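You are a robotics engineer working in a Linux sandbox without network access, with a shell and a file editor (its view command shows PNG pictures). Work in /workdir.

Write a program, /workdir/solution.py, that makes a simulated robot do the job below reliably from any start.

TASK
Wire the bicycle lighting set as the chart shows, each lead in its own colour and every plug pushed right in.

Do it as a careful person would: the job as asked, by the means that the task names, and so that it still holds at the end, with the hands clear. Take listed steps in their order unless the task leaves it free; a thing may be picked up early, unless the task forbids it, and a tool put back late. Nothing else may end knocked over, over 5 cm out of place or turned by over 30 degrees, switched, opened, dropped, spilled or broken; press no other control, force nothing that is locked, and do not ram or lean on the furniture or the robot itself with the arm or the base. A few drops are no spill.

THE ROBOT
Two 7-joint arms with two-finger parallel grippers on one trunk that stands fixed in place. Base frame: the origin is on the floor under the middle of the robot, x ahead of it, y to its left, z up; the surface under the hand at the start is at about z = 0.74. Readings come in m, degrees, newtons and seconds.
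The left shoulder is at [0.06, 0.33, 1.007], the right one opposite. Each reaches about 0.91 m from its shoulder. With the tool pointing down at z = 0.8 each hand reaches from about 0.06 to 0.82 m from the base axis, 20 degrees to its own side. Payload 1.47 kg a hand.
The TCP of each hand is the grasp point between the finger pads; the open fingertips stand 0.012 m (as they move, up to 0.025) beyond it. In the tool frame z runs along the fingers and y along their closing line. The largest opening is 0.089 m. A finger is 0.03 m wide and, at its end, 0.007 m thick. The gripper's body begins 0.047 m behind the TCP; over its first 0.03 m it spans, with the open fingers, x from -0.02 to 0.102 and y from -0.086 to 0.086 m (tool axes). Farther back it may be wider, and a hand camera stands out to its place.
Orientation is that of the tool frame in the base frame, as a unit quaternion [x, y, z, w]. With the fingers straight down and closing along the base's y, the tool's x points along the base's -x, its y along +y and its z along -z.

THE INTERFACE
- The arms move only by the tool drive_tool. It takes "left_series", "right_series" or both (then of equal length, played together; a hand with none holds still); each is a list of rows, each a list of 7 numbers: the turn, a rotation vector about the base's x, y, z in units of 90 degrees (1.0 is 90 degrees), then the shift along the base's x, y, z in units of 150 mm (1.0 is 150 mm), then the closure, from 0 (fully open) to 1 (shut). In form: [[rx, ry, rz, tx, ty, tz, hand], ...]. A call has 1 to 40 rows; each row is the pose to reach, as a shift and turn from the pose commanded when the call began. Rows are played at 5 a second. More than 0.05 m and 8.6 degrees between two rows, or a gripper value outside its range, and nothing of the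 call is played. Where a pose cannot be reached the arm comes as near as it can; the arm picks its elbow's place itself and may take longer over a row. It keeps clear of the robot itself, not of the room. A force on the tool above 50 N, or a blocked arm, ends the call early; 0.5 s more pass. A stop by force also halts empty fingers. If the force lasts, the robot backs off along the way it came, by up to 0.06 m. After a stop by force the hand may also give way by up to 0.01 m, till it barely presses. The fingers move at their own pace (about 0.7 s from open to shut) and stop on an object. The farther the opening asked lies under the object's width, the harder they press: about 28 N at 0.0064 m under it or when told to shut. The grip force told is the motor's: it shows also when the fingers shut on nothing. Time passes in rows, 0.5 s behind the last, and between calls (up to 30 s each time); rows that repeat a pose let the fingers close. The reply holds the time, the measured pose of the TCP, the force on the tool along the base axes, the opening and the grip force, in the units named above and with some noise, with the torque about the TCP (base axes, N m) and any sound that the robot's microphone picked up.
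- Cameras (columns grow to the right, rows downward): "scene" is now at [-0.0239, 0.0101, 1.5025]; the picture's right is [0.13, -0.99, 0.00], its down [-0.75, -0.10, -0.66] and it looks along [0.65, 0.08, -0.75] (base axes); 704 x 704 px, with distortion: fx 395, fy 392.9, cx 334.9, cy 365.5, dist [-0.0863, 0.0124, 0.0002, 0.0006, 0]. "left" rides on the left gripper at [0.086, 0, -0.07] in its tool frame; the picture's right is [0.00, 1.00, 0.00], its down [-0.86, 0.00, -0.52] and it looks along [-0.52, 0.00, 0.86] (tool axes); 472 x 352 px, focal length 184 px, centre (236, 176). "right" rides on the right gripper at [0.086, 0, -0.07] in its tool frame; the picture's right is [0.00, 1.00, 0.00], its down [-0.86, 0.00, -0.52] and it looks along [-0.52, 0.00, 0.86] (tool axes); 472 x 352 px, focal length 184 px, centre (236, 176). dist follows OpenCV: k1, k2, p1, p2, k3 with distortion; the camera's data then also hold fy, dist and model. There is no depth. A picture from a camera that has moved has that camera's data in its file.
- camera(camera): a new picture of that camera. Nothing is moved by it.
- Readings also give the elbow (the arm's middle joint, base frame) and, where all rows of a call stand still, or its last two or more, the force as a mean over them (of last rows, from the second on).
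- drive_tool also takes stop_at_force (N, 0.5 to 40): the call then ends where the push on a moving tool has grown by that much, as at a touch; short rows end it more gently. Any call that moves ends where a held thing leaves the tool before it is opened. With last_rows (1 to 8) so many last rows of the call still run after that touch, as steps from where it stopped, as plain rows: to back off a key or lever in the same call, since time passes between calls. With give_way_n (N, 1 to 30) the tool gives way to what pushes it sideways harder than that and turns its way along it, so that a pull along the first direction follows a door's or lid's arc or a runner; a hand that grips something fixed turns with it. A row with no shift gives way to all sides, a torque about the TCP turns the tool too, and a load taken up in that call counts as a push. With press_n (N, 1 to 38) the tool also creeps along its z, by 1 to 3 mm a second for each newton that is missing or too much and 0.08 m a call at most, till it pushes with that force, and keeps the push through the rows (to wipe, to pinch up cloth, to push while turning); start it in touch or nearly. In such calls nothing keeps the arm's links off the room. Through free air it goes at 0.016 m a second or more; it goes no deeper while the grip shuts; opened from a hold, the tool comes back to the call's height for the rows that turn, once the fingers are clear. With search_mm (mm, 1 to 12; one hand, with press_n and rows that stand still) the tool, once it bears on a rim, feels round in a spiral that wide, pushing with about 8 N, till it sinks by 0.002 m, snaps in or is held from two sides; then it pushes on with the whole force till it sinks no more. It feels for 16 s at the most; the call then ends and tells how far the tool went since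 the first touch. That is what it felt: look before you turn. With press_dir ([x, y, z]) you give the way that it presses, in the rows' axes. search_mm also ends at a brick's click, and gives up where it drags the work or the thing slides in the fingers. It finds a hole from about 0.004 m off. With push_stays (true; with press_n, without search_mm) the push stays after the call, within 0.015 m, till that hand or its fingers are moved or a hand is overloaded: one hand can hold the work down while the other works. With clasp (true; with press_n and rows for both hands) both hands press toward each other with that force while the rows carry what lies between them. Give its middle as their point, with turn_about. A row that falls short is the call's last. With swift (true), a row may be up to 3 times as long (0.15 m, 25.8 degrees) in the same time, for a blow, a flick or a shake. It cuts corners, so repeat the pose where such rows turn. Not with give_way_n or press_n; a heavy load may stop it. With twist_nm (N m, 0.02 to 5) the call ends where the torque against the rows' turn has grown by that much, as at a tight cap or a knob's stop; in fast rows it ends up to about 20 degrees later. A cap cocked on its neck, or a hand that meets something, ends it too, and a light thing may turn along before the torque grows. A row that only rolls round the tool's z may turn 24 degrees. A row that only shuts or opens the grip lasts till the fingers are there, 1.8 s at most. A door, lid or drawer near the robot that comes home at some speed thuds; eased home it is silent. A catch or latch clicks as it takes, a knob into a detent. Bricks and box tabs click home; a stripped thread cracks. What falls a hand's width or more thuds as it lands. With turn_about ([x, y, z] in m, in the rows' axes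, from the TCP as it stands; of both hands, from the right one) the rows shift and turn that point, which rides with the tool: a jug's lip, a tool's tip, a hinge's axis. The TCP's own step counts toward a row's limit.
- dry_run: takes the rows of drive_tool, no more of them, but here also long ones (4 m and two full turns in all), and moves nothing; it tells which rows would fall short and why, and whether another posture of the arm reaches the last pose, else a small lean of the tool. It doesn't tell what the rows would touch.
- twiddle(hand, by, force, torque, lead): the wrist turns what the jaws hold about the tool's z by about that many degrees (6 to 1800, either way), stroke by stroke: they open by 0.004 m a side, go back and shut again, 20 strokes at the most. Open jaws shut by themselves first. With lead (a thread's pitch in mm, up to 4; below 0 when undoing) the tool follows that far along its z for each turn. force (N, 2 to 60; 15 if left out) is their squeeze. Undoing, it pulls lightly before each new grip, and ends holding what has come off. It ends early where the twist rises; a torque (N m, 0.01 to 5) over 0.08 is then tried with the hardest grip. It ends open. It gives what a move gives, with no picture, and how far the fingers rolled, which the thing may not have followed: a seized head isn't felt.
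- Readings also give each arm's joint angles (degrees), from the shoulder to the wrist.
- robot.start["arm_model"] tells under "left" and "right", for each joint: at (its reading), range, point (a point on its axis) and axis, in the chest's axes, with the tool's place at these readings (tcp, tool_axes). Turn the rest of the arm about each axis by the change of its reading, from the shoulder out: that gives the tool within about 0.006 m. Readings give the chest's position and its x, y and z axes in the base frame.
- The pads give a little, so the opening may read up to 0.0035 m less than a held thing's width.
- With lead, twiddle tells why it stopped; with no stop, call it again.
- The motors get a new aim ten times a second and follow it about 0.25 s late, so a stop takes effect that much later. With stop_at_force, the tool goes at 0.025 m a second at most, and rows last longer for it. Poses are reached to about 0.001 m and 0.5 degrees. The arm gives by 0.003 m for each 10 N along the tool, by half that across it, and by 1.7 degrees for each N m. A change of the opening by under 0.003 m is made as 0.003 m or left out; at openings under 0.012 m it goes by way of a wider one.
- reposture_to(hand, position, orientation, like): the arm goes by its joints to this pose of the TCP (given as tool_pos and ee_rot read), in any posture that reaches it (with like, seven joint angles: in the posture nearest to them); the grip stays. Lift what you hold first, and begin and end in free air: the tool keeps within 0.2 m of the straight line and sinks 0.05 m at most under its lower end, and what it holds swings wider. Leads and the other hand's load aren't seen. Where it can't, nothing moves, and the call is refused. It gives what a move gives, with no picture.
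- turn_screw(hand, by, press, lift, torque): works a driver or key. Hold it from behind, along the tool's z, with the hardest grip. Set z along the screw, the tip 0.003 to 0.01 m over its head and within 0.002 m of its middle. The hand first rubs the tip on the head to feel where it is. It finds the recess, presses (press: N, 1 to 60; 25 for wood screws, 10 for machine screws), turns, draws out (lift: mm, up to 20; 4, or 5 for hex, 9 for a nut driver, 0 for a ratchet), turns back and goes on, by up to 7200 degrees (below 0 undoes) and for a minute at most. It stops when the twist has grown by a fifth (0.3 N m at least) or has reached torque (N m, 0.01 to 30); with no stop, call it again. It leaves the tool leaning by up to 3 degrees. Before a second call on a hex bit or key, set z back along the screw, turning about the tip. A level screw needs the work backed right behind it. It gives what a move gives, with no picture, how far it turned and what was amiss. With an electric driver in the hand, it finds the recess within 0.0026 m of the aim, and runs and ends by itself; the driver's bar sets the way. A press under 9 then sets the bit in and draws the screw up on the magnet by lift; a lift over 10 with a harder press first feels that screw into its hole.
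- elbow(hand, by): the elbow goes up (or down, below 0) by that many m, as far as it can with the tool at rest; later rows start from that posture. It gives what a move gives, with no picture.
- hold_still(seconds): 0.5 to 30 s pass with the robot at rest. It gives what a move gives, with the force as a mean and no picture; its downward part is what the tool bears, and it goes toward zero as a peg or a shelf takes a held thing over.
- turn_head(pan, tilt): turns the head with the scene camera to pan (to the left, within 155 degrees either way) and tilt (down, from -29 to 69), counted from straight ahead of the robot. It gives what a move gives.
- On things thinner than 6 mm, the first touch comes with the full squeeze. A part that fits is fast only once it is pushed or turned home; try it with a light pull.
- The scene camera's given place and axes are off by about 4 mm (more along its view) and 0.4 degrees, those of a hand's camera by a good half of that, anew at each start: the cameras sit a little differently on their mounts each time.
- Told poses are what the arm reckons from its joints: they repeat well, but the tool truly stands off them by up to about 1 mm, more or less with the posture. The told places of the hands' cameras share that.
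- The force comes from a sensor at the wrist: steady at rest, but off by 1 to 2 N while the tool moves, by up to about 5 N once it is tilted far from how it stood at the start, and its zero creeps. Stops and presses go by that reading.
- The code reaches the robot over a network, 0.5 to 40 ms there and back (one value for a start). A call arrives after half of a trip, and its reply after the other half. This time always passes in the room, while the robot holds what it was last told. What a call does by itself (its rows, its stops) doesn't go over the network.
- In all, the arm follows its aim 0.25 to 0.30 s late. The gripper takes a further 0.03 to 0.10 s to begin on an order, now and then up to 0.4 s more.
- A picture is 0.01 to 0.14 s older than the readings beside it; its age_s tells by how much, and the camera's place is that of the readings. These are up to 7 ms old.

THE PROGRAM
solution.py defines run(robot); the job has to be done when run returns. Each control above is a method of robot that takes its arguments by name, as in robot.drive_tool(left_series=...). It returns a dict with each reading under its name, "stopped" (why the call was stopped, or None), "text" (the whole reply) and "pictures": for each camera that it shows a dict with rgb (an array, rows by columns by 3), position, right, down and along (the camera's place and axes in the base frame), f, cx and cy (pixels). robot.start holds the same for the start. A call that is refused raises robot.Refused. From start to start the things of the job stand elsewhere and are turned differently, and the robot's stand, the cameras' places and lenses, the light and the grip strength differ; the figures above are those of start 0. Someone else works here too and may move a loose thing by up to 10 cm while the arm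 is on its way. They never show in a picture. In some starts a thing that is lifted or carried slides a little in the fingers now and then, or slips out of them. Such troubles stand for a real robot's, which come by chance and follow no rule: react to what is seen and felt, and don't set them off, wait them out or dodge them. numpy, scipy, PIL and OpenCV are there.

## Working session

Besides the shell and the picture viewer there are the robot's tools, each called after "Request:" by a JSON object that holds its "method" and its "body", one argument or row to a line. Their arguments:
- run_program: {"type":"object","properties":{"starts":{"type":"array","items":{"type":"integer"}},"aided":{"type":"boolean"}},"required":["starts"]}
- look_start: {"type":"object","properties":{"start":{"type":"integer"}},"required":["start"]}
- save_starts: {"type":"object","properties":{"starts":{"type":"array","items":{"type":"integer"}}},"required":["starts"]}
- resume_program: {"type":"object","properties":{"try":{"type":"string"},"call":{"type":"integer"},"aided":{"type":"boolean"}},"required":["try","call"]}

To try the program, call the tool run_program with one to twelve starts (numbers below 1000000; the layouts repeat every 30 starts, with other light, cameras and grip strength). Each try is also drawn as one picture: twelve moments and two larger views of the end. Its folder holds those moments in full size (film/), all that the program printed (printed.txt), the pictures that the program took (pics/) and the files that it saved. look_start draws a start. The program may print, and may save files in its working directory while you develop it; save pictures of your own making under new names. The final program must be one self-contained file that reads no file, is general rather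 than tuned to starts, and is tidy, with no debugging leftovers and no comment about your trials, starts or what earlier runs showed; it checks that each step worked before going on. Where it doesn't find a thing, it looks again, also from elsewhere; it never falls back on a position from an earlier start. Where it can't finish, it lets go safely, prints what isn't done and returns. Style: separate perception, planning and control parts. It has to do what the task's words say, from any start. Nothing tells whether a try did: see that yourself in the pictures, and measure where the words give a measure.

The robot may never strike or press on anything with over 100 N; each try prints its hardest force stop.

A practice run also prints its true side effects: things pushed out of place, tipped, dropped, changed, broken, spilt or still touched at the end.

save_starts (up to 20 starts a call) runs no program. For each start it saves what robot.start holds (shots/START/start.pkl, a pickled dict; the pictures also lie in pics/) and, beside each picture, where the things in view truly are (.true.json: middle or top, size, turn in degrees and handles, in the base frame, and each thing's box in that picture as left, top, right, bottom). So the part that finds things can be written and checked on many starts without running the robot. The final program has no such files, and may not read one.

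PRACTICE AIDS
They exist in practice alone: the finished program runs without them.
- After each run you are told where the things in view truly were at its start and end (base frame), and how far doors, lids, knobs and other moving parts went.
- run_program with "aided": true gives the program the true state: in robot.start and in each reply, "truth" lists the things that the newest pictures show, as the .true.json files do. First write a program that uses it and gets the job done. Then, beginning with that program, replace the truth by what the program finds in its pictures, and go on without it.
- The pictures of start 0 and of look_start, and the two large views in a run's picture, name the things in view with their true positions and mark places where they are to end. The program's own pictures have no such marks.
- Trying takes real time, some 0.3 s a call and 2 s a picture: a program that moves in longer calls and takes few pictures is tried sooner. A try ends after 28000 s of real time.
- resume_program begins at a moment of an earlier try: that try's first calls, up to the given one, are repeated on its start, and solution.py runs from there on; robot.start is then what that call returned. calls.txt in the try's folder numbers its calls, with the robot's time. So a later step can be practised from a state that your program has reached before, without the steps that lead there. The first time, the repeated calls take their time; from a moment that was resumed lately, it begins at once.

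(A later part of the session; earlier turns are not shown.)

```bash
cd /workdir; ls; wc -l src/*.py; cat src/a_head.py
```

```text
__pycache__
build.sh
cal.pkl
dev.py
dev_trace.py
devio.py
devlib.py
ed.py
exp.py
geo1.py
geo2.py
kin.py
lg.py
mont.py
pics
runs
scenes.py
shots
show.py
sol.py
solution.py
src
src_010
src_011
start0
stats.py
t1.py
t10.py
t11.py
t12.py
t13.py
t14.py
t15.py
t16.py
t2.py
t3.py
t4.py
t5.py
t6.py
t7.py
t8.py
t9.py
t_board.py
t_cal.py
t_chart.py
t_col.py
tile.py
v
  153 src/a_head.py
  631 src/b_perc.py
  490 src/c_plan.py
  188 src/d_ctrl.py
  322 src/e_job.py
 1784 total
"""Wire the bicycle lighting set as its chart shows.

The robot reads the chart and the labels, measures the sockets with its hand
cameras, and then takes the leads plug by plug: look, grip, carry, push home,
check.  Lengths are in metres, angles in degrees, forces in newtons.
"""
import itertools
from dataclasses import dataclass, replace
from functools import cached_property

import cv2
import numpy as np
from PIL import Image, ImageDraw, ImageFont
from scipy.optimize import least_squares, linear_sum_assignment
from scipy.spatial.transform import Rotation

# ============================================================================
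# The parts and their measures
# ============================================================================

TABLE_Z = 0.74
TABLE_FRONT = 0.34                  # from the socket faces to the table's edge
TABLE_HALF_WIDTH = 0.60

# Sockets from left to right, as offsets from the middle of the board.
SOCKET_ALONG = np.array([350, 255, 160, 85, 51, 17, -17, -51, -85, -160, -255, -350]) / 1000
SOCKET_HEIGHT = 0.04
SWITCH_SOCKETS = (3, 4, 5, 6, 7, 8)
DEVICE_SOCKETS = (0, 1, 2, 9, 10, 11)

# The chart's card: its half sizes, the height of its middle, and how far it leans back.
CARD_HALF = np.array([0, 0.208, 0.15])
CARD_HEIGHT = 0.172
CARD_LEAN = 27.7

# A device's name in the chart, and the label on its box.
DEVICES = {"DYNAMO": "DYNAMO", "BATTERY": "BATTERY", "SPEEDOMETER": "SPEEDO",
           "FRONT LAMP": "FRONT", "HORN": "HORN", "REAR LAMP": "REAR"}

# Hue, and chroma relative to the table's brightness, of the coloured leads.
TINTS = {"red": (2, 1.0), "orange": (24, 1.3), "yellow": (49, 1.35),
         "green": (133, 0.65), "blue": (221, 1.0)}
COLOURS = (*TINTS, "white")

PLUG_HALF = np.array([0.015, 0.0065, 0.0065])       # the body's half sizes
PLUG_ROUNDING = 0.002
PLUG_TIP = 0.025                    # from the body's middle to the pin's end
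PLUG_REST_Z = TABLE_Z + PLUG_HALF[2]
# The sleeve and the start of the cord: place on the plug's axis, and radius.
PLUG_TAIL = np.array([(-0.018, 0.0041), (-0.0205, 0.0037), (-0.023, 0.0033),
                      (-0.028, 0.002), (-0.031, 0.002)])
CORD_LENGTH = 0.425
CORD_RADIUS = 0.002
CORD_Z = TABLE_Z + CORD_RADIUS
CORD_STEP = 0.006                   # between the points of a traced cord
# A lead springs back to a U.  Its left half, from the plug's middle to the bend.
HALF_LEAD = np.array([(0, 33), (-48, 34), (-71, 37), (-117, 49), (-141, 52), (-164, 50),
                      (-186, 40), (-201, 23), (-206, 8)]) / 1000


def wrap(angle):
    return (angle + 180) % 360 - 180


def unit(vectors):
    return vectors / np.maximum(np.linalg.norm(vectors, axis=-1, keepdims=True), 1e-9)


def grid(*axes):
    """All combinations of the values given, one to a row."""
    return np.stack(np.meshgrid(*axes, indexing="ij"), -1).reshape(-1, len(axes))


def bearing(vectors):
    return np.degrees(np.arctan2(vectors[..., 1], vectors[..., 0]))


def cross(u, v):
    """The upward part of the cross product."""
    return u[..., 0] * v[..., 1] - u[..., 1] * v[..., 0]


def heading_axes(yaw, pitch):
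    """Forward, left and up (as rows) of something with this heading and nose-up tilt."""
    yaw, pitch = np.broadcast_arrays(np.radians(yaw), np.radians(pitch))
    cy, sy, cp, sp = np.cos(yaw), np.sin(yaw), np.cos(pitch), np.sin(pitch)
    return np.stack([np.stack([cy * cp, sy * cp, sp], -1),
                     np.stack([-sy, cy, 0 * cy], -1),
                     np.stack([-cy * sp, -sy * sp, cp], -1)], -2)


@dataclass(frozen=True)
class Pose:
    """Where a plug's middle, or a hand's TCP, is and how it is turned."""
    x: float
    y: float
    z: float
    yaw: float
    pitch: float = 0.0

    @property
    def position(self):
        return np.array([self.x, self.y, self.z])

    @property
    def numbers(self):
        return np.array([self.x, self.y, self.z, self.yaw, self.pitch])

    @property
    def axes(self):
        return heading_axes(self.yaw, self.pitch)

    def shifted(self, ahead=0.0, left=0.0, up=0.0):
        """Moved level along and across its heading, and straight up."""
        step = np.array([ahead, left, up]) @ heading_axes(self.yaw, 0)
        return Pose(*(self.position + step), self.yaw, self.pitch)

    def distance(self, other):
        return float(np.hypot(self.x - other.x, self.y - other.y))


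def many_poses(points, z, yaw, pitch=0):
    """The numbers of poses above these points, one to a row."""
    return np.stack(np.broadcast_arrays(points[..., 0], points[..., 1], z, yaw, pitch), -1)


def turned_round(pose):
    return replace(pose, yaw=wrap(pose.yaw + 180), pitch=-pose.pitch)


@dataclass(frozen=True)
class Board:
    """The middle of the line of socket faces, and the way that plugs go in."""
    x: float
    y: float
    yaw: float

    def point(self, depth, along, height):
        """Depth runs into the board, along to its left, height up from the table."""
        local = np.stack(np.broadcast_arrays(depth, along, height), -1)
        return local @ heading_axes(self.yaw, 0) + (self.x, self.y, TABLE_Z)

    def local(self, points):
        return (points - np.array([self.x, self.y, TABLE_Z])) @ heading_axes(self.yaw, 0).T

    def pose(self, depth, along, height, turn=0.0, pitch=0.0):
        return Pose(*self.point(depth, along, height), self.yaw + turn, pitch)

    def seat(self, socket):
        """The pose of a plug that is right in."""
        return self.pose(-PLUG_HALF[0], SOCKET_ALONG[socket], SOCKET_HEIGHT)
```

```bash
cd /workdir; cat src/d_ctrl.py; cat src/e_job.py
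```

```text
# ============================================================================
# Control
# ============================================================================

FULL_OPENING = 0.089
PLUG_OPENING = 0.022
NARROW_OPENING = 0.018              # leaves no room for a cord beside the plug
CORD_OPENING = 0.015


class Setback(Exception):
    """A step didn't work; the job goes on with a fresh look."""


class Blocked(Setback):
    """The fingers can't get at this place."""


class Arm:
    """One arm with its gripper and camera."""

    def __init__(self, robot, side):
        self.robot, self.side = robot, side
        self.kinematics = Kinematics(robot.start, side)
        self.reply = robot.start
        self.closure = 0.0
        self.heading = 0.0
        self.parked = False
        self.board = self.correction = None     # as this arm measures them

    def reading(self, name):
        return np.array(self.reply[f"{self.side}_{name}"])

    @property
    def pose(self):
        forward = -Rotation.from_quat(self.reading("ee_rot")).as_matrix()[:, 0]
        return Pose(*self.reading("tool_pos"), self.heading + wrap(bearing(forward) - self.heading),
                    np.degrees(np.arcsin(forward[2])))

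    @property
    def opening(self):
        return float(self.reading("grip_width"))

    @property
    def heard_snap(self):
        return "snap" in str(self.reply.get("heard"))

    def picture(self):
        return self.robot.camera(camera=self.side)["pictures"][self.side]

    def look(self):
        return TableView(self.picture(), self.board, self.correction)

    def look_from(self, pose):
        self.go(pose)
        return self.look()

    def drive(self, rows, **options):
        self.parked = False
        rows = [[*map(float, row), self.closure] for row in rows]
        self.reply = self.robot.drive_tool(**{f"{self.side}_series": rows}, **options)
        return not self.reply["stopped"]

    def rows(self, steps):
        """Rows that lead from the present pose through these poses."""
        turns = Rotation.from_matrix(tool_rotation(steps)) * Rotation.from_quat(self.reading("ee_rot")).inv()
        return np.c_[turns.as_rotvec(degrees=True) / 90, (steps[:, :3] - self.pose.position) / 0.15]

    def steps(self, path, stride, turn=7):
        steps, here = [], self.pose.numbers
        for there in (pose.numbers for pose in path):
            way = there - here
            count = int(max(np.linalg.norm(way[:3]) / stride, np.linalg.norm(way[3:]) / turn)) + 1
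            steps += list(here + np.outer(np.arange(1, count + 1) / count, way))
            here = there
        return np.array(steps)

    def follow(self, *path, stride=0.03, guard=None):
        """Go through these poses; with a guard, a push of so many newtons stops the hand."""
        steps = self.steps(path, stride)
        options = {"stop_at_force": guard} if guard else {}
        for part in np.array_split(steps, len(steps) // 24 + 1):
            rows = list(self.rows(part))
            done = self.drive(rows + [rows[-1]] * 2, **options)
            self.heading = part[-1, 3]
            if not done:
                return False
        return np.linalg.norm(self.pose.position - path[-1].position) < 0.004

    def go(self, *path, **options):
        if not self.follow(*path, **options):
            raise Setback(f"the {self.side} hand didn't get through ({self.reply['stopped']})")

    def settle(self, pose):
        """Take out what is left of the way to a pose that has nearly been reached."""
        if np.linalg.norm(self.pose.position - pose.position) > 0.0004:
            self.follow(pose)

    def can_follow(self, *path):
        rows = [[*map(float, row), self.closure] for row in self.rows(self.steps(path, 0.09, 25)[:40])]
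        return not any("short" in key for key in self.robot.dry_run(**{f"{self.side}_series": rows}))

    def set_opening(self, opening):
        self.closure = 1 - opening / FULL_OPENING
        self.drive(np.zeros((2, 6)))

    def press(self, direction, force, seconds, **options):
        self.drive(np.zeros((int(5 * seconds), 6)), press_n=force,
                   press_dir=[float(part) for part in direction], **options)

    def push_along(self, direction):
        return float(-self.reading("wrist_force") @ direction)

    def swing(self, pose, posture):
        """Through free air to a pose, into this posture; if no way is found, from a little higher."""
        self.parked = False
        goal = {"position": pose.position.tolist(),
                "orientation": Rotation.from_matrix(tool_rotation(pose.numbers)).as_quat().tolist(),
                "like": self.kinematics.joints(pose, posture).tolist()}
        for _ in range(3):
            try:
                self.reply = self.robot.reposture_to(hand=self.side, **goal)
                break
            except self.robot.Refused:
                self.follow(self.pose.shifted(up=0.02))
        else:
            raise Setback(f"the {self.side} arm finds no way")
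        self.heading = pose.yaw
        if self.reply["stopped"]:
            raise Setback(f"the {self.side} arm was stopped ({self.reply['stopped']})")

    def reach_down(self, hand, opening, between=None):
        """Lower the open fingers round a thing; returns how far short of `hand` a touch stopped them.

        If cords pass close above, the fingers go in shut down to the height `between`, and part them.
        """
        if between is not None:
            self.set_opening(0)
        above = hand.shifted(up=0.022) if between is None else replace(hand, z=between + FINGER_LENGTH)
        self.go(above.shifted(up=0.03))
        self.go(above, **({} if between is None else {"stride": 0.005, "guard": 3}))
        self.set_opening(opening)
        self.follow(hand, stride=0.004, guard=3.5)
        return self.pose.z - hand.z

    def release(self, height=0.06):
        """Open the fingers and draw them straight up; if they catch, open wider and pull a little more."""
        start = self.pose
        self.set_opening(PLUG_OPENING)
        for guard in (4, 4, 6, 10, 15):
            if self.follow(start.shifted(up=height), stride=0.02, guard=guard):
                return
            self.follow(start.shifted(up=0.003), guard=4)
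            self.set_opening(0.035)
            height = min(height + 0.05, 0.2)
        raise Setback(f"the {self.side} hand is caught")

    def rise(self):
        if self.pose.z < TRAVEL_Z - 0.01:
            low = replace(self.pose, z=max(self.pose.z, TABLE_Z + 0.12))
            self.follow(low, backed_off(self.board, replace(self.pose, z=TRAVEL_Z), margin=0.06))

    def park(self):
        """Stand beside the table's end, out of the head's view of it."""
        if not self.parked:
            self.rise()
            sign = SIDES[self.side]
            self.swing(Pose(0.44, 0.6 * sign, 0.96, 65 * sign, HAND_PITCH), Posture(self.side, 0, 40))
            self.parked = True

    def approach(self, pose, posture=None):
        """From wherever the hand is to a pose near the board, coming from above."""
        high = backed_off(self.board, replace(pose, z=max(pose.z, TRAVEL_Z)), margin=0.06)
        if posture is None:
            strains = self.kinematics.strains(np.array([pose.numbers, high.numbers])).max(0)
            posture = [each for each in POSTURES if each.side == self.side][strains.argmin()]
        self.rise()
        self.swing(high, posture)
        self.go(pose)

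    def visit(self, pose):
        """To a pose above the leads, directly if the arm is at work and can."""
        if self.parked or not self.can_follow(pose):
            self.approach(pose)
        else:
            self.go(pose)


class Job:
    """The whole task, step by step."""

    # Poses for measuring the sockets: along, depth, height, turn outward, pitch.
    SURVEY_POSES = ((0.26, -0.12, 0.10, 10, 30), (0.20, -0.09, 0.085, -10, 12),
                    (0.10, -0.09, 0.085, 50, 12), (0.05, -0.05, 0.085, 0, 12))
    MOST_MOVES = 80
    MOST_ROUNDS = 5
    RIGHT_IN = 0.001                # a plug that seems to stand out more is pushed again
    PUSHED_IN = 0.003               # what the camera's error may leave of a gap after that

    def __init__(self, robot):
        self.robot = robot
        self.troubles = (Setback, robot.Refused)
        self.arms = {side: Arm(robot, side) for side in SIDES}
        self.board = self.head_correction = self.planner = self.layout = None
        self.chart = {}                 # colour: its two sockets
        self.seated = set()
        self.missed = set()             # sockets that a plug has failed to go into
        self.tries = dict.fromkeys(COLOURS, 0)

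    @property
    def complete(self):
        return len(self.seated) == len(SOCKET_ALONG)

    # ---- learning the set ----

    def park(self):
        for arm in self.arms.values():
            arm.park()

    def head_picture(self):
        self.park()
        return self.robot.camera(camera="scene")["pictures"]["scene"]

    def read_set(self):
        for pan, tilt in ((0, 48), (0, 36), (15, 44), (-15, 44)):
            self.robot.turn_head(pan=pan, tilt=tilt)
            view = View(self.head_picture())
            rough = find_board(view)
            chart = rough and read_chart(view, rough)
            if chart:
                break
        else:
            raise Setback("the board and its chart couldn't be made out")
        labels = self.measure_sockets(rough)
        self.board = Board(*np.mean([(a.board.x, a.board.y, a.board.yaw) for a in self.arms.values()], 0))
        self.head_correction = np.r_[view.axes @ (self.board.x - rough.x, self.board.y - rough.y, 0), 0, 0, 0]
        for number, (socket, (colour, device)) in enumerate(zip(SWITCH_SOCKETS, chart), 1):
            self.chart[colour] = (socket, DEVICE_SOCKETS[labels.index(DEVICES[device])])
            print(f"chart: {number} - {colour} - {device}")
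        self.planner = Planner({side: arm.kinematics for side, arm in self.arms.items()}, self.board, self.chart)

    def measure_sockets(self, rough):
        """Each arm measures its half of the board; returns the devices' labels from left to right."""
        for nearer in (0, 0.015, -0.02):
            inks = []
            for arm, sockets in zip(self.arms.values(), (DEVICE_SOCKETS[:3], DEVICE_SOCKETS[3:])):
                sign, arm.board, pictures = SIDES[arm.side], rough, []
                for along, depth, height, turn, pitch in self.SURVEY_POSES:
                    pose = rough.pose(depth + nearer, sign * (along - nearer), height, sign * turn, pitch)
                    arm.visit(backed_off(rough, pose, margin=0.025))
                    pictures.append(arm.picture())
                arm.park()
                measured = calibrate(pictures, rough)
                if measured is None:
                    break
                arm.board, arm.correction = measured
                inks += [label_ink(View(pictures[0], arm.correction), arm.board, s) for s in sockets]
            else:
                labels = read_words(inks, list(DEVICES.values()))
                if labels:
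                    return labels
        raise Setback("the sockets and their labels couldn't be made out")

    # ---- looking at the leads ----

    def open_sockets(self, colour):
        return [socket for socket in self.chart[colour] if socket not in self.seated]

    def find_leads(self, view, colours):
        leads = [find_lead(view, self.board, colour, [s for s in self.chart[colour] if s in self.seated])
                 for colour in colours]
        return {lead.colour: lead for lead in leads if lead}

    def survey(self):
        """How the leads lie.  If the head sees none that is unfinished, the hands look as well."""
        scene = TableView(self.head_picture(), self.board, self.head_correction)
        leads = self.find_leads(scene, self.chart)
        for side, along in itertools.product(SIDES, (0.4, 0.12)):
            if not any(lead.loose for lead in leads.values()):
                arm = self.arms[side]
                arm.approach(self.board.pose(-0.16, along * SIDES[side], 0.26))
                leads.update(self.find_leads(arm.look(), set(self.chart) - set(leads)))
                arm.park()
        return Layout(scene, self.board, leads)

    def next_move(self):
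        """A lead that has taken many tries waits until the others have had theirs."""
        self.layout = self.survey()
        colours = sorted(self.planner.order(self.layout), key=lambda colour: self.tries[colour] // 12)
        return next(filter(None, (self.planner.move(self.layout, colour) for colour in colours)), None)

    def close_in(self, move, hand, opening):
        """Bring the move's arm over a thing; returns it, and the view from above."""
        arm = self.arms[move.posture.side]
        arm.set_opening(opening)
        arm.approach(lookouts(arm.board, hand)[0], move.posture)
        return arm, arm.look()

    # ---- moving a lead by its cord ----

    def shift(self, move):
        arm, view = self.close_in(move, move.place, CORD_OPENING)
        sides = lookouts(arm.board, move.place)[1:]
        if not arm.can_follow(*sides, replace(move.place, z=TOUCH_Z), *move.path):
            raise Setback(f"the {arm.side} arm can't carry the {move.colour} lead that way")
        views = [view] + [arm.look_from(pose) for pose in sides]
        cord = measure_cord(views, move.colour, move.place)
        if cord is None:
            raise Setback(f"the {move.colour} cord isn't where it was seen")
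        near = surroundings(views, move.colour, cord, CORD_RADIUS)
        if near.covered or near.low and cord.z < CORD_Z + 0.005:
            raise Blocked(f"something lies close to the {move.colour} cord")
        over_table = arm.board.local(cord.position)[0] > -TABLE_FRONT - 0.025
        tips = max(cord.z - (0.003 if near.low else 0.006), TABLE_Z - 0.001 if over_table else 0)
        arm.reach_down(replace(cord, z=tips + FINGER_LENGTH), CORD_OPENING,
                       cord.z + 0.005 if near.high else None)
        arm.set_opening(0)
        if not 0.0012 < arm.opening < 0.0045:
            raise Setback(f"the fingers didn't shut on the {move.colour} cord alone")
        arm.go(*move.path, guard=3)
        arm.release(0.1)

    # ---- moving a plug ----

    def place(self, move):
        arm, grip = self.pick(move, move.goal)
        self.put_down(arm, grip.hand(move.goal))

    def wire(self, move):
        seat = self.arms[move.posture.side].board.seat(move.socket)
        arm, grip = self.pick(move, seat.shifted(ahead=0.004))
        ready = grip.hand(seat.shifted(ahead=PLUG_HALF[0] - PLUG_TIP - 0.004, up=0.0005))
        try:
            self.carry(arm, ready.shifted(ahead=-0.008))
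            arm.follow(ready)
            arm.settle(ready)
            if not self.push_home(arm, grip.hand(seat), feel=move.socket in self.missed):
                self.missed.add(move.socket)
                arm.follow(arm.pose.shifted(ahead=-0.015), stride=0.004, guard=8)
                raise Setback(f"the {move.colour} plug didn't go in")
        except Setback:
            if arm.opening > 0.008:
                self.put_down(arm, grip.hand(self.planner.putting_back(self.layout, move)))
            raise
        arm.release()
        if not self.check_seat(arm, move.colour, move.socket):
            raise Setback(f"the {move.colour} plug didn't stay in")
        print(f"{move.colour} plug is in")

    def pick(self, move, goal):
        """Measure a plug from close by and grip it for the way to `goal`; returns arm and grip."""
        colour = move.colour
        arm, view = self.close_in(move, grasp_pose(move.place), PLUG_OPENING)
        found = [plug for score, plug in find_plugs(view, arm.board, colour) if score > 0.35]
        rough = min(found, key=move.place.distance, default=None)
        rough = rough and facing(view, colour, rough)
        if not rough or rough.distance(move.place) > 0.05 or abs(wrap(rough.yaw - move.place.yaw)) > 45:
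            raise Setback(f"the {colour} plug isn't where it was seen")
        rough = replace(rough, yaw=move.place.yaw + wrap(rough.yaw - move.place.yaw))
        hand = grasp_pose(rough)
        sides = lookouts(arm.board, hand)[1:]
        if not arm.can_follow(*sides, hand, *carry_path(arm.board, hand, grasp_pose(goal))):
            raise Setback(f"the {arm.side} arm can't carry the {colour} plug that way")

        views = [view] + [arm.look_from(pose) for pose in sides]
        plug = measure_plug(views, colour, rough)
        plug = replace(plug, yaw=hand.yaw + wrap(plug.yaw - hand.yaw))
        if min(plug_score(view, colour, plug) for view in views) < 0.25:
            raise Setback(f"the {colour} plug has moved")
        near = surroundings(views, colour, plug.shifted(ahead=-GRIP_BACK), PLUG_HALF[2])
        crowded = near.high or near.low
        hand = grasp_pose(plug, TABLE_Z + 2 * CORD_RADIUS * crowded)
        if near.covered or not -42 < plug.pitch < 35 or overreach(arm.board, hand) > 0:
            raise Blocked(f"the fingers can't get at the {colour} plug")
        top = plug.z + PLUG_HALF[2] + PLUG_HALF[0] * abs(np.sin(np.radians(plug.pitch)))
        short = arm.reach_down(hand, NARROW_OPENING if crowded else PLUG_OPENING,
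                               top + 0.004 if near.high else None)
        if short > 0.002:
            raise Blocked(f"the fingers met something beside the {colour} plug")
        arm.set_opening(0)
        widest = 0.0145 if crowded else 0.0195      # a plug may lie on its edge
        if not 0.011 < arm.opening < widest:
            raise Setback(f"the fingers didn't shut on the {colour} plug alone")
        return arm, Grip.between(arm.pose, plug)

    def carry(self, arm, goal):
        held = arm.opening
        arm.go(*carry_path(arm.board, arm.pose, goal), guard=5)
        if arm.opening < held - 0.003:
            raise Setback("the plug has slipped in the fingers")

    def put_down(self, arm, hand):
        self.carry(arm, hand.shifted(up=0.015))
        arm.follow(hand.shifted(up=0.001), stride=0.003, guard=4)
        arm.release()

    def push_home(self, arm, home, feel=False):
        """Push until the plug snaps in, then take the load off; returns whether it went in."""
        inward = heading_axes(home.yaw, 0)[0]
        idle = arm.push_along(inward)

        def short():
            return (home.position - arm.pose.position) @ inward

        arm.press(inward, 10, 1.6, **({"search_mm": 6} if feel else {}))
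        snapped = arm.heard_snap
        for force, needed in ((20, 0.011), (32, 0.0085), (38, 0.007)):
            if not snapped and -0.004 < short() < needed:
                arm.press(inward, force, 2)
                snapped = arm.heard_snap
        for _ in range(5):
            load = arm.push_along(inward) - idle
            if load < 2.5:
                break
            arm.drive([np.r_[0, 0, 0, -inward * load * 0.0003 / 0.15]] * 3)
        return snapped

    # ---- checking ----

    def gap(self, arm, colour, seat):
        """How far a plug stands out from its seat, as the hand above it sees; None if it is gone."""
        gap = seating_gap(arm.look(), colour, seat)
        for left in (0.025, -0.025):
            if gap is None:
                arm.visit(grasp_pose(seat).shifted(left=left, up=0.085))
                gap = seating_gap(arm.look(), colour, seat)
        return gap

    def check_seat(self, arm, colour, socket):
        """Whether a plug is right in; one that stands out a little is gripped and pushed again."""
        seat = arm.board.seat(socket)
        gap, allowed = self.gap(arm, colour, seat), self.RIGHT_IN
        for _ in range(2):
            if gap is not None and gap > allowed:
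                hand = grasp_pose(seat.shifted(ahead=-gap))
                arm.visit(hand.shifted(up=0.06))
                if arm.reach_down(hand, PLUG_OPENING) < 0.002:
                    arm.set_opening(0)
                    self.push_home(arm, grasp_pose(seat))
                    allowed = self.PUSHED_IN
                arm.release()
                gap = self.gap(arm, colour, seat)
        right_in = gap is not None and gap <= allowed
        (self.seated.add if right_in else self.seated.discard)(socket)
        return right_in

    def inspect(self):
        """Look at every plug once more; those that aren't in count as open again."""
        colours = {socket: colour for colour, sockets in self.chart.items() for socket in sockets}
        for arm in self.arms.values():
            self.park()
            for socket in sorted(colours):
                if SOCKET_ALONG[socket] * SIDES[arm.side] > 0:
                    arm.visit(grasp_pose(arm.board.seat(socket)).shifted(up=0.06))
                    self.check_seat(arm, colours[socket], socket)
        self.park()

    # ---- the whole ----

    def let_go(self):
        """Put down whatever a hand holds, and take the fingers out from among the leads."""
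        for arm in self.arms.values():
            holding = arm.closure == 1 and arm.opening > 0.001
            if holding and arm.pose.z > TOUCH_Z + 0.015:
                clear = backed_off(arm.board, arm.pose, margin=0.04)
                arm.follow(clear, replace(clear, z=TOUCH_Z + 0.008), guard=4)
            if holding or arm.pose.z < TOUCH_Z + 0.04:
                arm.release(0.15)

    def recover(self, trouble):
        print(f"trying again: {trouble}")
        self.let_go()

    def make_moves(self):
        """Look and move by turns, for as long as there is something to do."""
        self.planner.forget_failures()
        while not self.complete and sum(self.tries.values()) < self.MOST_MOVES:
            move = self.next_move()
            if move is None:
                return
            self.tries[move.colour] += 1
            try:
                {Wiring: self.wire, Placing: self.place, Shift: self.shift}[type(move)](move)
                self.planner.note_success(move)
            except self.troubles as trouble:
                self.planner.note_failure(move, isinstance(trouble, Blocked))
                self.recover(trouble)

    def work(self):
        for _ in range(self.MOST_ROUNDS):
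            try:
                if self.planner is None:
                    self.read_set()
                self.make_moves()
                self.inspect()
                if self.complete:
                    return
            except self.troubles as trouble:
                self.recover(trouble)


def run(robot):
    job = Job(robot)
    for part in (job.work, job.let_go, job.park):
        try:
            part()
        except job.troubles as trouble:
            print(f"stopped: {trouble}")
    undone = [colour for colour in job.chart if job.open_sockets(colour)] if job.chart else COLOURS
    print(f"not done: {', '.join(undone)}" if undone else "all leads are in")
```

```bash
cd /workdir; cat src/c_plan.py
```

```text
# ============================================================================
# Planning
# ============================================================================

SIDES = {"left": 1, "right": -1}
HAND_PITCH = 6                      # the hand leans back by this much on a level plug
GRIP_BACK = 0.0035                  # so that the fingers end short of the socket's face
FINGER_LENGTH = 0.025               # beyond the TCP, with the fingers nearly shut
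FINGER_HALF_WIDTH = 0.015
TOUCH_Z = TABLE_Z + FINGER_LENGTH   # the TCP's height when the fingertips are on the table
CARRY_HEIGHT = 0.07
TRAVEL_Z = 0.93

# From a grasp to the poses that show the thing from above and from both sides: ahead, left, up, pitch.
LOOKOUTS = ((0.055, 0, 0.085, 0), (0.015, 0.045, 0.06, HAND_PITCH), (0.015, -0.045, 0.06, HAND_PITCH))

# Corners of the hand (ahead, left, up from the TCP) that must stay off the board.
HAND_CORNERS = np.vstack([grid((-0.024, 0.024), (-0.03, 0.03), [-FINGER_LENGTH]),
                          grid((-0.025, 0.025), (-0.066, 0.066), [0.06]),
                          grid([-0.106], (-0.022, 0.022), [0.06])])


# ---- the hand and what it holds --------------------------------------------

def tool_rotation(numbers):
    """The tool frame, as a matrix, of hands with these poses."""
    return np.swapaxes(heading_axes(numbers[..., 3], numbers[..., 4]), -1, -2) * (-1, 1, -1)


@dataclass(frozen=True)
class Grip:
    """Where a held plug is in the hand: its offset in the hand's axes, its tilt against them."""
    ahead: float
    up: float
    pitch: float

    @classmethod
    def between(cls, hand, plug):
        ahead, _, up = hand.axes @ (plug.position - hand.position)
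        return cls(ahead, up, plug.pitch - hand.pitch)

    def hand(self, plug):
        hand = replace(plug, pitch=plug.pitch - self.pitch)
        return Pose(*(plug.position - (self.ahead, 0, self.up) @ hand.axes), hand.yaw, hand.pitch)


def grasp_pose(plug, floor=TABLE_Z):
    """The hand's pose for taking a plug, with the fingertips just above `floor`."""
    pitch = HAND_PITCH + float(np.clip(plug.pitch, -22, 18))
    tips = plug.position - GRIP_BACK * plug.axes[0]
    lowest = FINGER_HALF_WIDTH * abs(np.sin(np.radians(pitch)))
    tips[2] = max(tips[2] - 0.0037, TABLE_Z + 0.0012 + lowest, floor + 0.0003 + lowest)
    return Pose(*(tips + FINGER_LENGTH * heading_axes(plug.yaw, pitch)[2]), plug.yaw, pitch)


def overreach(board, hand):
    """How far a hand in this pose would stand into the board; below 0 when it is clear."""
    return float(board.local(hand.position + HAND_CORNERS @ hand.axes)[:, 0].max())


def backed_off(board, hand, margin=0.012):
    """The same pose, moved away from the board as far as is needed."""
    back = max(overreach(board, hand) + margin, 0)
    return Pose(*(hand.position - back * heading_axes(board.yaw, 0)[0]), hand.yaw, hand.pitch)


def lookouts(board, hand):
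    return [backed_off(board, replace(hand, z=max(hand.z, TOUCH_Z), pitch=pitch).shifted(*step))
            for *step, pitch in LOOKOUTS]


def carry_path(board, start, end):
    """Hand poses from one place to another, above the leads and away from the board."""
    (depth0, along0, _), (depth1, along1, _) = board.local(start.position), board.local(end.position)
    lane = -min(0.04 + 0.35 * abs(along1 - along0), 0.2)
    path = []
    for part in (0, 0.25, 0.8, 1):
        depth = depth0 + part * (depth1 - depth0)
        place = board.point(min(depth, lane) if 0 < part < 1 else depth,
                            along0 + part * (along1 - along0), CARRY_HEIGHT + FINGER_LENGTH)
        pose = Pose(*place, *(start.numbers[3:] + part * (end.numbers[3:] - start.numbers[3:])))
        path.append(backed_off(board, pose) if 0 < part < 1 else pose)
    return path + [end]


# ---- the arms' reach --------------------------------------------------------

SWIVELS = (-40, -20, 0, 20, 40, 58, 72)


@dataclass(frozen=True)
class Posture:
    """An arm, the range that its wrist works in, and the angle of its third joint.

    The wrist rolls a little less than a full turn, and its gap lies near the heading of
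    the sockets.  So there are two ranges of headings, one on each side of the gap, and a
    thing has to be taken and put in the same range.
    """
    side: str
    wrist: int
    swivel: int


POSTURES = [Posture(side, wrist, swivel) for side in SIDES for wrist in (0, 1) for swivel in SWIVELS]


def limit_strain(room):
    """0 for a joint that is well inside its range, 1 near its end, inf beyond."""
    return np.where(room > 4, np.clip(1 - room / 20, 0, 1), np.inf)


class Kinematics:
    """An arm's joint angles for a hand that points down, tabled by distance and height."""

    RADII = np.arange(0.1, 0.95, 0.01)
    HEIGHTS = np.arange(0.72, 1.2, 0.05)
    ELBOW_RANGE = (42, 175)         # a straighter or more folded arm is too weak or too cramped
    WRIST_LENGTH = 0.27
    SHOULDER_ROOM = 0.24            # kept between a hand and the other arm's shoulder

    def __init__(self, start, side):
        model, chest = start["arm_model"][side], np.array(start["chest axes"])
        self.sign, self.readings = SIDES[side], np.array(model["at"])
        self.points = np.array(model["point"]) @ chest + start["chest position"]
        self.joint_axes = unit(np.array(model["axis"]) @ chest)
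        self.tcp = np.array(model["tcp"]) @ chest + start["chest position"]
        self.tool = (np.array(model["tool_axes"]) @ chest).T
        limits = np.array(model["range"])
        limits[3], self.roll_limit = self.ELBOW_RANGE, limits[6, 1]

        radius, z, swivel = grid(self.RADII, self.HEIGHTS, SWIVELS).T
        joints, reached = self.inverse(np.c_[self.points[0, :2] + np.outer(radius, (1, 0)), z], swivel)
        room = np.minimum(joints - limits[:, 0], limits[:, 1] - joints)[:, 1:6].min(1)
        strain = np.where(reached, limit_strain(room) + abs(swivel - 15) / 150, np.inf)
        self.strain = strain.reshape(len(self.RADII), len(self.HEIGHTS), -1)
        self.table = joints.reshape(*self.strain.shape, 7)

    def forward(self, joints):
        turn, shift = np.tile(np.eye(3), (len(joints), 1, 1)), np.zeros((len(joints), 3))
        points, axes = [], []
        for point, axis, angle in zip(self.points, self.joint_axes, (joints - self.readings).T):
            points.append(turn @ point + shift)
            axes.append(turn @ axis)
            turn = turn @ Rotation.from_rotvec(angle[:, None] * axis, degrees=True).as_matrix()
            shift = points[-1] - turn @ point
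        return turn @ self.tcp + shift, turn @ self.tool, np.stack(points, 1), np.stack(axes, 1)

    def inverse(self, places, swivel):
        """Joint angles, with the third one given, for a hand heading straight ahead."""
        joints = np.array([0, 25, 0, 110, 0, 55, -180]) + np.outer(swivel, (-0.8, 0, 1, 0, -0.4, 0, 0.4))
        wanted = tool_rotation(np.zeros(5))
        for _ in range(20):
            tcp, tool, points, axes = self.forward(joints)
            twist = Rotation.from_matrix(wanted @ np.swapaxes(tool, 1, 2)).as_rotvec()
            error = np.c_[places - tcp, 0.3 * twist]
            rates = np.concatenate([np.cross(axes, tcp[:, None] - points), 0.3 * axes], 2)
            rates[:, 2] = 0
            normal = np.swapaxes(rates, 1, 2) @ rates + 1e-4 * np.eye(6)
            step = (rates @ np.linalg.solve(normal, error[..., None]))[..., 0]
            joints += np.degrees(step) * 0.3 / np.maximum(abs(step).max(1, keepdims=True), 0.3)
        return joints, abs(error).max(1) < 5e-4

    def look_up(self, numbers):
        """The table's cells for these poses, and their bearings from the shoulder."""
        lean = heading_axes(numbers[..., 3], numbers[..., 4])[..., 2, :] - (0, 0, 1)
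        place = numbers[..., :3] + self.WRIST_LENGTH * lean
        reach = place[..., :2] - self.points[0, :2]
        cells = tuple(np.searchsorted((axis[1:] + axis[:-1]) / 2, value) for axis, value in
                      ((self.RADII, np.linalg.norm(reach, axis=-1)), (self.HEIGHTS, place[..., 2])))
        return cells, bearing(reach)

    def strains(self, numbers):
        """The strain of each of this arm's POSTURES in these poses; inf where it can't be taken."""
        cells, direction = self.look_up(numbers)
        roll = self.table[..., 6][cells] + self.sign * (numbers[..., 3] - direction)[..., None]
        cramped = np.linalg.norm(numbers[..., :2] - self.points[0, :2] * (1, -1), axis=-1) < self.SHOULDER_ROOM
        strain = np.where(cramped[..., None], np.inf, self.strain[cells])
        return np.concatenate([strain + limit_strain(self.roll_limit - abs(roll + turn))
                               for turn in (0, 360)], -1)

    def joints(self, pose, posture):
        cells, direction = self.look_up(pose.numbers)
        turns = np.array([-self.sign * direction, 0, 0, 0, 0, 0,
                          self.sign * (pose.yaw - direction) + 360 * posture.wrist])
        return self.table[cells][SWIVELS.index(posture.swivel)] + turns


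# ---- the next move ---------------------------------------------------------

@dataclass(frozen=True)
class Move:
    colour: str
    posture: Posture
    place: Pose                     # of the plug or the piece of cord that is gripped


@dataclass(frozen=True)
class Wiring(Move):
    """Take a plug to its socket."""
    socket: int


@dataclass(frozen=True)
class Placing(Move):
    """Take a plug and put it down where it lies better for being wired."""
    goal: Pose


@dataclass(frozen=True)
class Shift(Move):
    """Take a lead by its cord, and let go of it at the end of the hand's `path`."""
    path: list


def resting_lead(step, turning):
    """A lead at rest as its cord's point `step` sees it, from one plug's middle to the other's."""
    corners = np.vstack([HALF_LEAD, HALF_LEAD[::-1] * (1, -1)]) * (1, turning)
    run = np.r_[0, np.cumsum(np.linalg.norm(np.diff(corners, axis=0), axis=1))]
    stations = np.r_[0, PLUG_TIP + np.arange(0, CORD_LENGTH, CORD_STEP), run[-1]]
    points = np.stack([np.interp(stations, run, part) for part in (*corners.T, 0 * run)], -1)
    return (points - points[step + 1]) @ heading_axes(bearing(points[step + 3] - points[step - 1]), 0).T


def loop_cover(board, sockets, plug):
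    """Whether a lead that hangs between these sockets will lie over or round this plug."""
    depth, along, _ = board.local(plug.position)
    ends = SOCKET_ALONG[list(sockets)]
    slack = np.sqrt(CORD_LENGTH ** 2 - np.ptp(ends) ** 2) / 2
    return ends.min() - 0.03 < along < ends.max() + 0.03 and depth > -0.05 - 0.85 * slack


def cheapest(options):
    """Of pairs of a cost and a move, the move that costs least; None if none can be done."""
    cost, move = min(options, key=lambda option: option[0], default=(np.inf, None))
    return move if np.isfinite(cost) else None


class Planner:
    """Chooses the next move.

    A lead is begun only when it lies on top of the others and near its sockets, and one posture
    serves both to take a plug and to push it in.  Otherwise it is first lifted by its bend and
    laid down where all this holds.  A lead with one plug in is handled by the other plug; only
    where the fingers can't get at that is it drawn out by the cord.
    """

    LONGEST_DRAG = 0.45             # from a socket to the plug that is left on the table
    MOST_STRAIN = 2.4

    def __init__(self, kinematics, board, chart):
        self.kinematics, self.board, self.chart = kinematics, board, chart
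        self.seats = np.array([board.seat(socket).position for socket in range(len(SOCKET_ALONG))])
        self.pushing = np.max([self.strains(many_poses(self.seats, z, board.yaw, HAND_PITCH))
                               for z in (0.8, 0.87)], 0)
        self.done = []              # the moves that worked
        self.failures = []          # since the last of them: place, and penalty by posture
        self.used_places = []       # where a plug has been put, or couldn't be taken

    # ---- what has happened so far ----

    def forget_failures(self):
        self.failures = []

    def note_success(self, move):
        self.done.append(move)
        self.forget_failures()
        if isinstance(move, Placing):
            self.used_places.append(move.goal.position)

    def note_failure(self, move, blocked):
        alike = [(other.side, other.wrist) == (move.posture.side, move.posture.wrist) for other in POSTURES]
        self.failures.append((move.place.position, 0.5 + 0.6 * np.array(alike) + 3 * blocked))
        if not isinstance(move, Shift):
            self.used_places.append(move.place.position)

    def penalty(self, point):
        return sum(cost for place, cost in self.failures if np.linalg.norm(place - point) < 0.025)

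    def moves_running(self, colour):
        """How many of the latest moves were all with this lead."""
        return len(list(itertools.takewhile(lambda move: move.colour == colour, self.done[::-1])))

    # ---- costs ----

    def strains(self, numbers):
        return np.concatenate([arm.strains(numbers) for arm in self.kinematics.values()], -1)

    def taking(self, points, yaw):
        """The strain of each posture in looking at and gripping things that lie like this."""
        axes = heading_axes(yaw, 0)
        return np.max([self.strains(many_poses(points + step @ axes, TOUCH_Z + step[2], yaw, pitch))
                       for *step, pitch in ((0, 0, 0, HAND_PITCH), *LOOKOUTS)], 0)

    def gripping(self, plug):
        """The cost of each posture in taking a plug where it lies."""
        clear = overreach(self.board, grasp_pose(plug)) < 0
        return self.taking(plug.position, plug.yaw) + (self.penalty(plug.position) if clear else np.inf)

    def plug_costs(self, layout, colour, points, yaw, socket):
        """How badly plugs in these places would lie for being wired."""
        line = points[:, None] + np.linspace(-0.03, 0.03, 5)[:, None] * heading_axes(yaw, 0)[:, None, 0]
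        costs = 8 * np.clip(1 - layout.room(colour, line).min(1) / 0.04, 0, 1) ** 2
        taking = np.maximum(self.taking(points, wrap(yaw) - 8), self.taking(points, wrap(yaw) + 8))
        strain = np.maximum(taking, self.pushing[socket]).min(1)
        costs += np.where(strain < self.MOST_STRAIN - 0.6, strain, 6)
        costs += 4 * np.linalg.norm(points - self.seats[socket], axis=1)
        costs += abs(wrap(yaw - self.board.yaw)) / 200
        for place in self.used_places:
            costs += 3 * (np.linalg.norm((points - place)[:, :2], axis=1) < 0.03)
        depth, along, _ = self.board.local(points).T
        nearest = -0.065 - 0.04 * abs(np.sin(np.radians(yaw - self.board.yaw)))
        inside = (depth > 0.035 - TABLE_FRONT) & (depth < nearest) & (abs(along) < TABLE_HALF_WIDTH - 0.06)
        return np.where(inside, costs, np.inf)

    # ---- which lead, and which kind of move ----

    def targets(self, lead):
        """The socket for each end, such that the cord doesn't cross itself."""
        sockets = sorted(self.chart[lead.colour])
        reverse = lead.turning < 0 if lead.sockets[0] is None else lead.sockets[0] != sockets[0]
        return sockets[::-1] if reverse else sockets

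    def order(self, layout):
        """The unfinished leads in the order in which the fewest are buried or dragged about."""
        def harm(first, later):
            lead, other = layout.leads[first], layout.leads[later]
            swept = [*self.board.local(lead.points)[:, 1], *SOCKET_ALONG[list(self.chart[first])]]
            total = 2 * np.clip(layout.lies_over(later, first) + 0.6, 0, 1.2)
            total += 9 * (len(other.loose) < len(lead.loose))
            for plug in (other.ends[end] for end in other.loose):
                total += 0.5 * loop_cover(self.board, self.chart[first], plug)
                total += 0.1 * (min(swept) < self.board.local(plug.position)[1] < max(swept))
            return total + 5 * bool(self.moves_running(later))

        colours = [colour for colour, lead in layout.leads.items() if lead.loose]
        harms = {pair: harm(*pair) for pair in itertools.permutations(colours, 2)}
        return min(itertools.permutations(colours),
                   key=lambda order: sum(harms[pair] for pair in itertools.combinations(order, 2)))

    def move(self, layout, colour):
        """The next move for a lead, or None."""
        lead = layout.leads[colour]
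        if len(lead.loose) == 1:
            return self.wiring(lead, 1) or self.placing(layout, lead, 1) or self.tug(layout, lead)
        sockets, shifts = self.targets(lead), self.moves_running(colour)
        drags = [np.linalg.norm(self.seats[sockets[end]] - lead.ends[1 - end].position) for end in (0, 1)]
        first = int(np.argmax(drags))
        wirings = [self.wiring(lead, end) for end in (first, 1 - first)]
        wiring = wirings[0] or (wirings[1] if np.ptp(drags) < 0.05 or shifts else None)
        buried = any(layout.lies_over(other, colour) > (0.7 if shifts else -0.3)
                     for other in layout.leads if other != colour)
        far = max(drags) > self.LONGEST_DRAG + 0.08 * shifts
        if wiring and (shifts >= 2 or not (buried or far or any(lead.hidden))):
            return wiring
        return (self.lift_out(layout, lead) or wirings[0] or wirings[1]
                or self.placing(layout, lead, first) or self.placing(layout, lead, 1 - first))

    # ---- moves by a plug ----

    def wiring(self, lead, end):
        """The best way to wire one of a lead's plugs as it lies, or None."""
        plug, socket = lead.ends[end], self.targets(lead)[end]
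        costs = np.maximum(self.gripping(plug), self.pushing[socket] + self.penalty(plug.position))
        if costs.min() < self.MOST_STRAIN:
            return Wiring(lead.colour, POSTURES[costs.argmin()], plug, socket)
        return None

    def placing(self, layout, lead, end):
        """The best way to put one of a lead's plugs where it can be wired from, or None."""
        plug = lead.ends[end]
        gripping = self.gripping(plug)
        if gripping.min() >= self.MOST_STRAIN:
            return None
        return self.resting(layout, lead.colour, plug, self.targets(lead)[end],
                            np.where(gripping < self.MOST_STRAIN, gripping, np.inf))

    def resting(self, layout, colour, plug, socket, posture_costs):
        """The best Placing for a plug, given what each posture costs; None if there is none."""
        depth, along, turn = grid(np.arange(-0.29, -0.07, 0.015), np.arange(-0.5, 0.5, 0.015),
                                  np.arange(-90, 91, 10)).T
        points, yaw = self.board.point(depth, along, PLUG_HALF[2]), self.board.yaw + turn
        costs = self.plug_costs(layout, colour, points, yaw, socket)
        costs += 2 * np.linalg.norm(points - plug.position, axis=1)
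        trailing = bearing(points - plug.shifted(ahead=-0.14).position)
        costs += abs(wrap(yaw - trailing)) / 50      # else the cord turns the plug back
        other = self.seats[sum(self.chart[colour]) - socket]
        costs += 50 * np.maximum(np.linalg.norm(points - other, axis=1) - 0.8 * CORD_LENGTH, 0)
        totals = costs[:, None] + self.taking(points, yaw) + posture_costs
        row, posture = np.unravel_index(totals.argmin(), totals.shape)
        return cheapest([(totals.min(), Placing(colour, POSTURES[posture], plug, Pose(*points[row], yaw[row])))])

    def putting_back(self, layout, wiring):
        """Where to put down a plug that didn't go in."""
        same = np.where([posture == wiring.posture for posture in POSTURES], 0, np.inf)
        placing = self.resting(layout, wiring.colour, wiring.place, wiring.socket, same)
        return placing.goal if placing else wiring.place

    # ---- moves by the cord ----

    def holds(self, layout, lead, ideal):
        """A few places, near the cord's step `ideal`, to take a lead by: step, pose and cost."""
        cord, holds = lead.cord, []
        for step in range(5, min(len(cord) - 2, int(CORD_LENGTH / CORD_STEP) - 3)):
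            place = Pose(*cord[step], bearing(cord[step + 2] - cord[step - 2]))
            rest = np.vstack([lead.points[:step + 1], lead.points[step + 16:]])
            room = min(layout.room(lead.colour, cord[step - 2:step + 3]).min(),
                       np.linalg.norm(rest[:, :2] - cord[step, :2], axis=1).min())
            cost = 8 * max(1 - room / 0.03, 0) ** 2 + abs(step - ideal) * 0.04 * len(lead.loose) ** 2
            cost += 30 * (place.z - CORD_Z) + np.min(self.penalty(place.position))
            reach = self.taking(place.position, np.array([place.yaw, wrap(place.yaw + 180)]))
            holds.append((cost + reach.min(), step, place, cost))
        chosen = []
        for total, step, place, cost in sorted(holds, key=lambda hold: hold[0]):
            if np.isfinite(total) and all(abs(step - other) >= 6 for other, _, _ in chosen):
                chosen.append((step, place, cost))
        return chosen[:6]

    def best_shifts(self, colour, place, costs, stations):
        """The best Shift, with its cost, for each of the two ways round that the hand can hold a cord.

        Each cost belongs to a path; the stations hold the paths' points, heights and turns.
        """
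        best = np.argsort(costs)[:3000]
        stations = [(np.broadcast_to(points, (len(costs), 3))[best], TOUCH_Z + height, turns[best])
                    for points, height, turns in stations]
        for start in (place, turned_round(place)):
            poses = np.array([many_poses(points, z, start.yaw + turns) for points, z, turns in stations])
            strains = np.maximum(self.strains(poses).max(0), self.taking(start.position, start.yaw))
            totals = costs[best, None] + strains + self.penalty(place.position)
            row, posture = np.unravel_index(totals.argmin(), totals.shape)
            path = [backed_off(self.board, Pose(*numbers), margin=0.005) for numbers in poses[:, row]]
            if overreach(self.board, start) < -0.005:
                yield totals.min(), Shift(colour, POSTURES[posture], start, path)

    def lift_out(self, layout, lead):
        """The best way to lift a loose lead until its plugs hang, and lay it down again; or None."""
        options = []
        for step, place, cost in self.holds(layout, lead, CORD_LENGTH / CORD_STEP / 2):
            shape = resting_lead(step, lead.turning)
            strands = [shape[step + 1::-1], shape[step + 1:]]
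            middle = (shape[0] + shape[-1]) / 2
            length = np.linalg.norm(shape[[0, -1]], axis=1).max() + PLUG_TIP

            depth, along, turn = grid(np.arange(-0.3, -0.07, 0.015), np.arange(-0.52, 0.53, 0.015),
                                      np.arange(-100, 101, 10)).T
            yaw = self.board.yaw + turn - bearing(middle)
            frames, turns = heading_axes(yaw, 0), wrap(yaw - place.yaw)
            hands = self.board.point(depth, along, 0) - middle @ frames
            costs = np.where(self.board.local(hands)[:, 0] < -0.1, cost + abs(turns) / 400, np.inf)
            for strand, socket in zip(strands, self.targets(lead)):
                costs += self.plug_costs(layout, lead.colour, hands + strand[-1] @ frames,
                                         yaw + bearing(strand[-1] - strand[-3]), socket)
                cord = hands[:, None] + strand[::4] @ frames
                costs += 2 * np.mean(layout.room(lead.colour, cord) < 0.01, 1)
                costs += 60 * np.maximum(-TABLE_FRONT - self.board.local(cord)[..., 0], 0).mean(1)

            inward = max(0.06 - TABLE_FRONT - self.board.local(place.position)[0], 0)
            top = place.position + inward * heading_axes(self.board.yaw, 0)[0]
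            touches = hands + (length + 0.01) * unit(middle) @ frames
            arc = [(touches + np.sin(angle) * (hands - touches), max(length * np.cos(angle), 0.008), turns)
                   for angle in np.linspace(0, np.pi / 2, 7)]
            for slant in (0, 0.3):
                over = [(top + part * (touches - top), length + 0.03, part * turns)
                        for part in np.linspace(slant, 1, 5)]
                options += self.best_shifts(lead.colour, place, costs + 3 * slant,
                                            [(place.position, 0.03, 0 * turns)] + over + arc)
        return cheapest(options)

    def tug(self, layout, lead):
        """The best way to draw a half-wired lead's plug out, trailing behind the hand; or None."""
        plug, options = lead.ends[1], []
        for step, place, cost in self.holds(layout, lead, len(lead.cord) - 6):
            steps = np.arange(-0.15, 0.151, 0.015)
            hands = place.position + grid(steps, steps, [0])
            behind, tail = (plug.position - hands) * (1, 1, 0), place.distance(plug)
            turns = wrap(bearing(behind) - bearing(plug.position - place.position))
            costs = cost + 4 * np.linalg.norm(hands - place.position, axis=1) + abs(turns) / 60
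            costs += self.plug_costs(layout, lead.colour, hands + tail * unit(behind), bearing(behind),
                                     self.targets(lead)[1])
            costs += 4 * np.clip(1 - layout.room(lead.colour, hands) / 0.03, 0, 1)
            tether = min(step * CORD_STEP, CORD_LENGTH - (len(lead.cord) - step) * CORD_STEP) - 0.07
            tether = max(tether, np.linalg.norm(place.position - lead.cord[0]))
            costs[(np.linalg.norm(hands - lead.cord[0], axis=1) > tether) | (abs(turns) > 75)
                  | (np.linalg.norm(behind, axis=1) < tail + 0.035)] = np.inf
            stations = [(place.position + part * (hands - place.position), height, part * turns)
                        for part, height in ((0, 0.025), (0.3, 0.04), (0.8, 0.04), (1, 0.008))]
            options += self.best_shifts(lead.colour, place, costs, stations)
        return cheapest(options)
```

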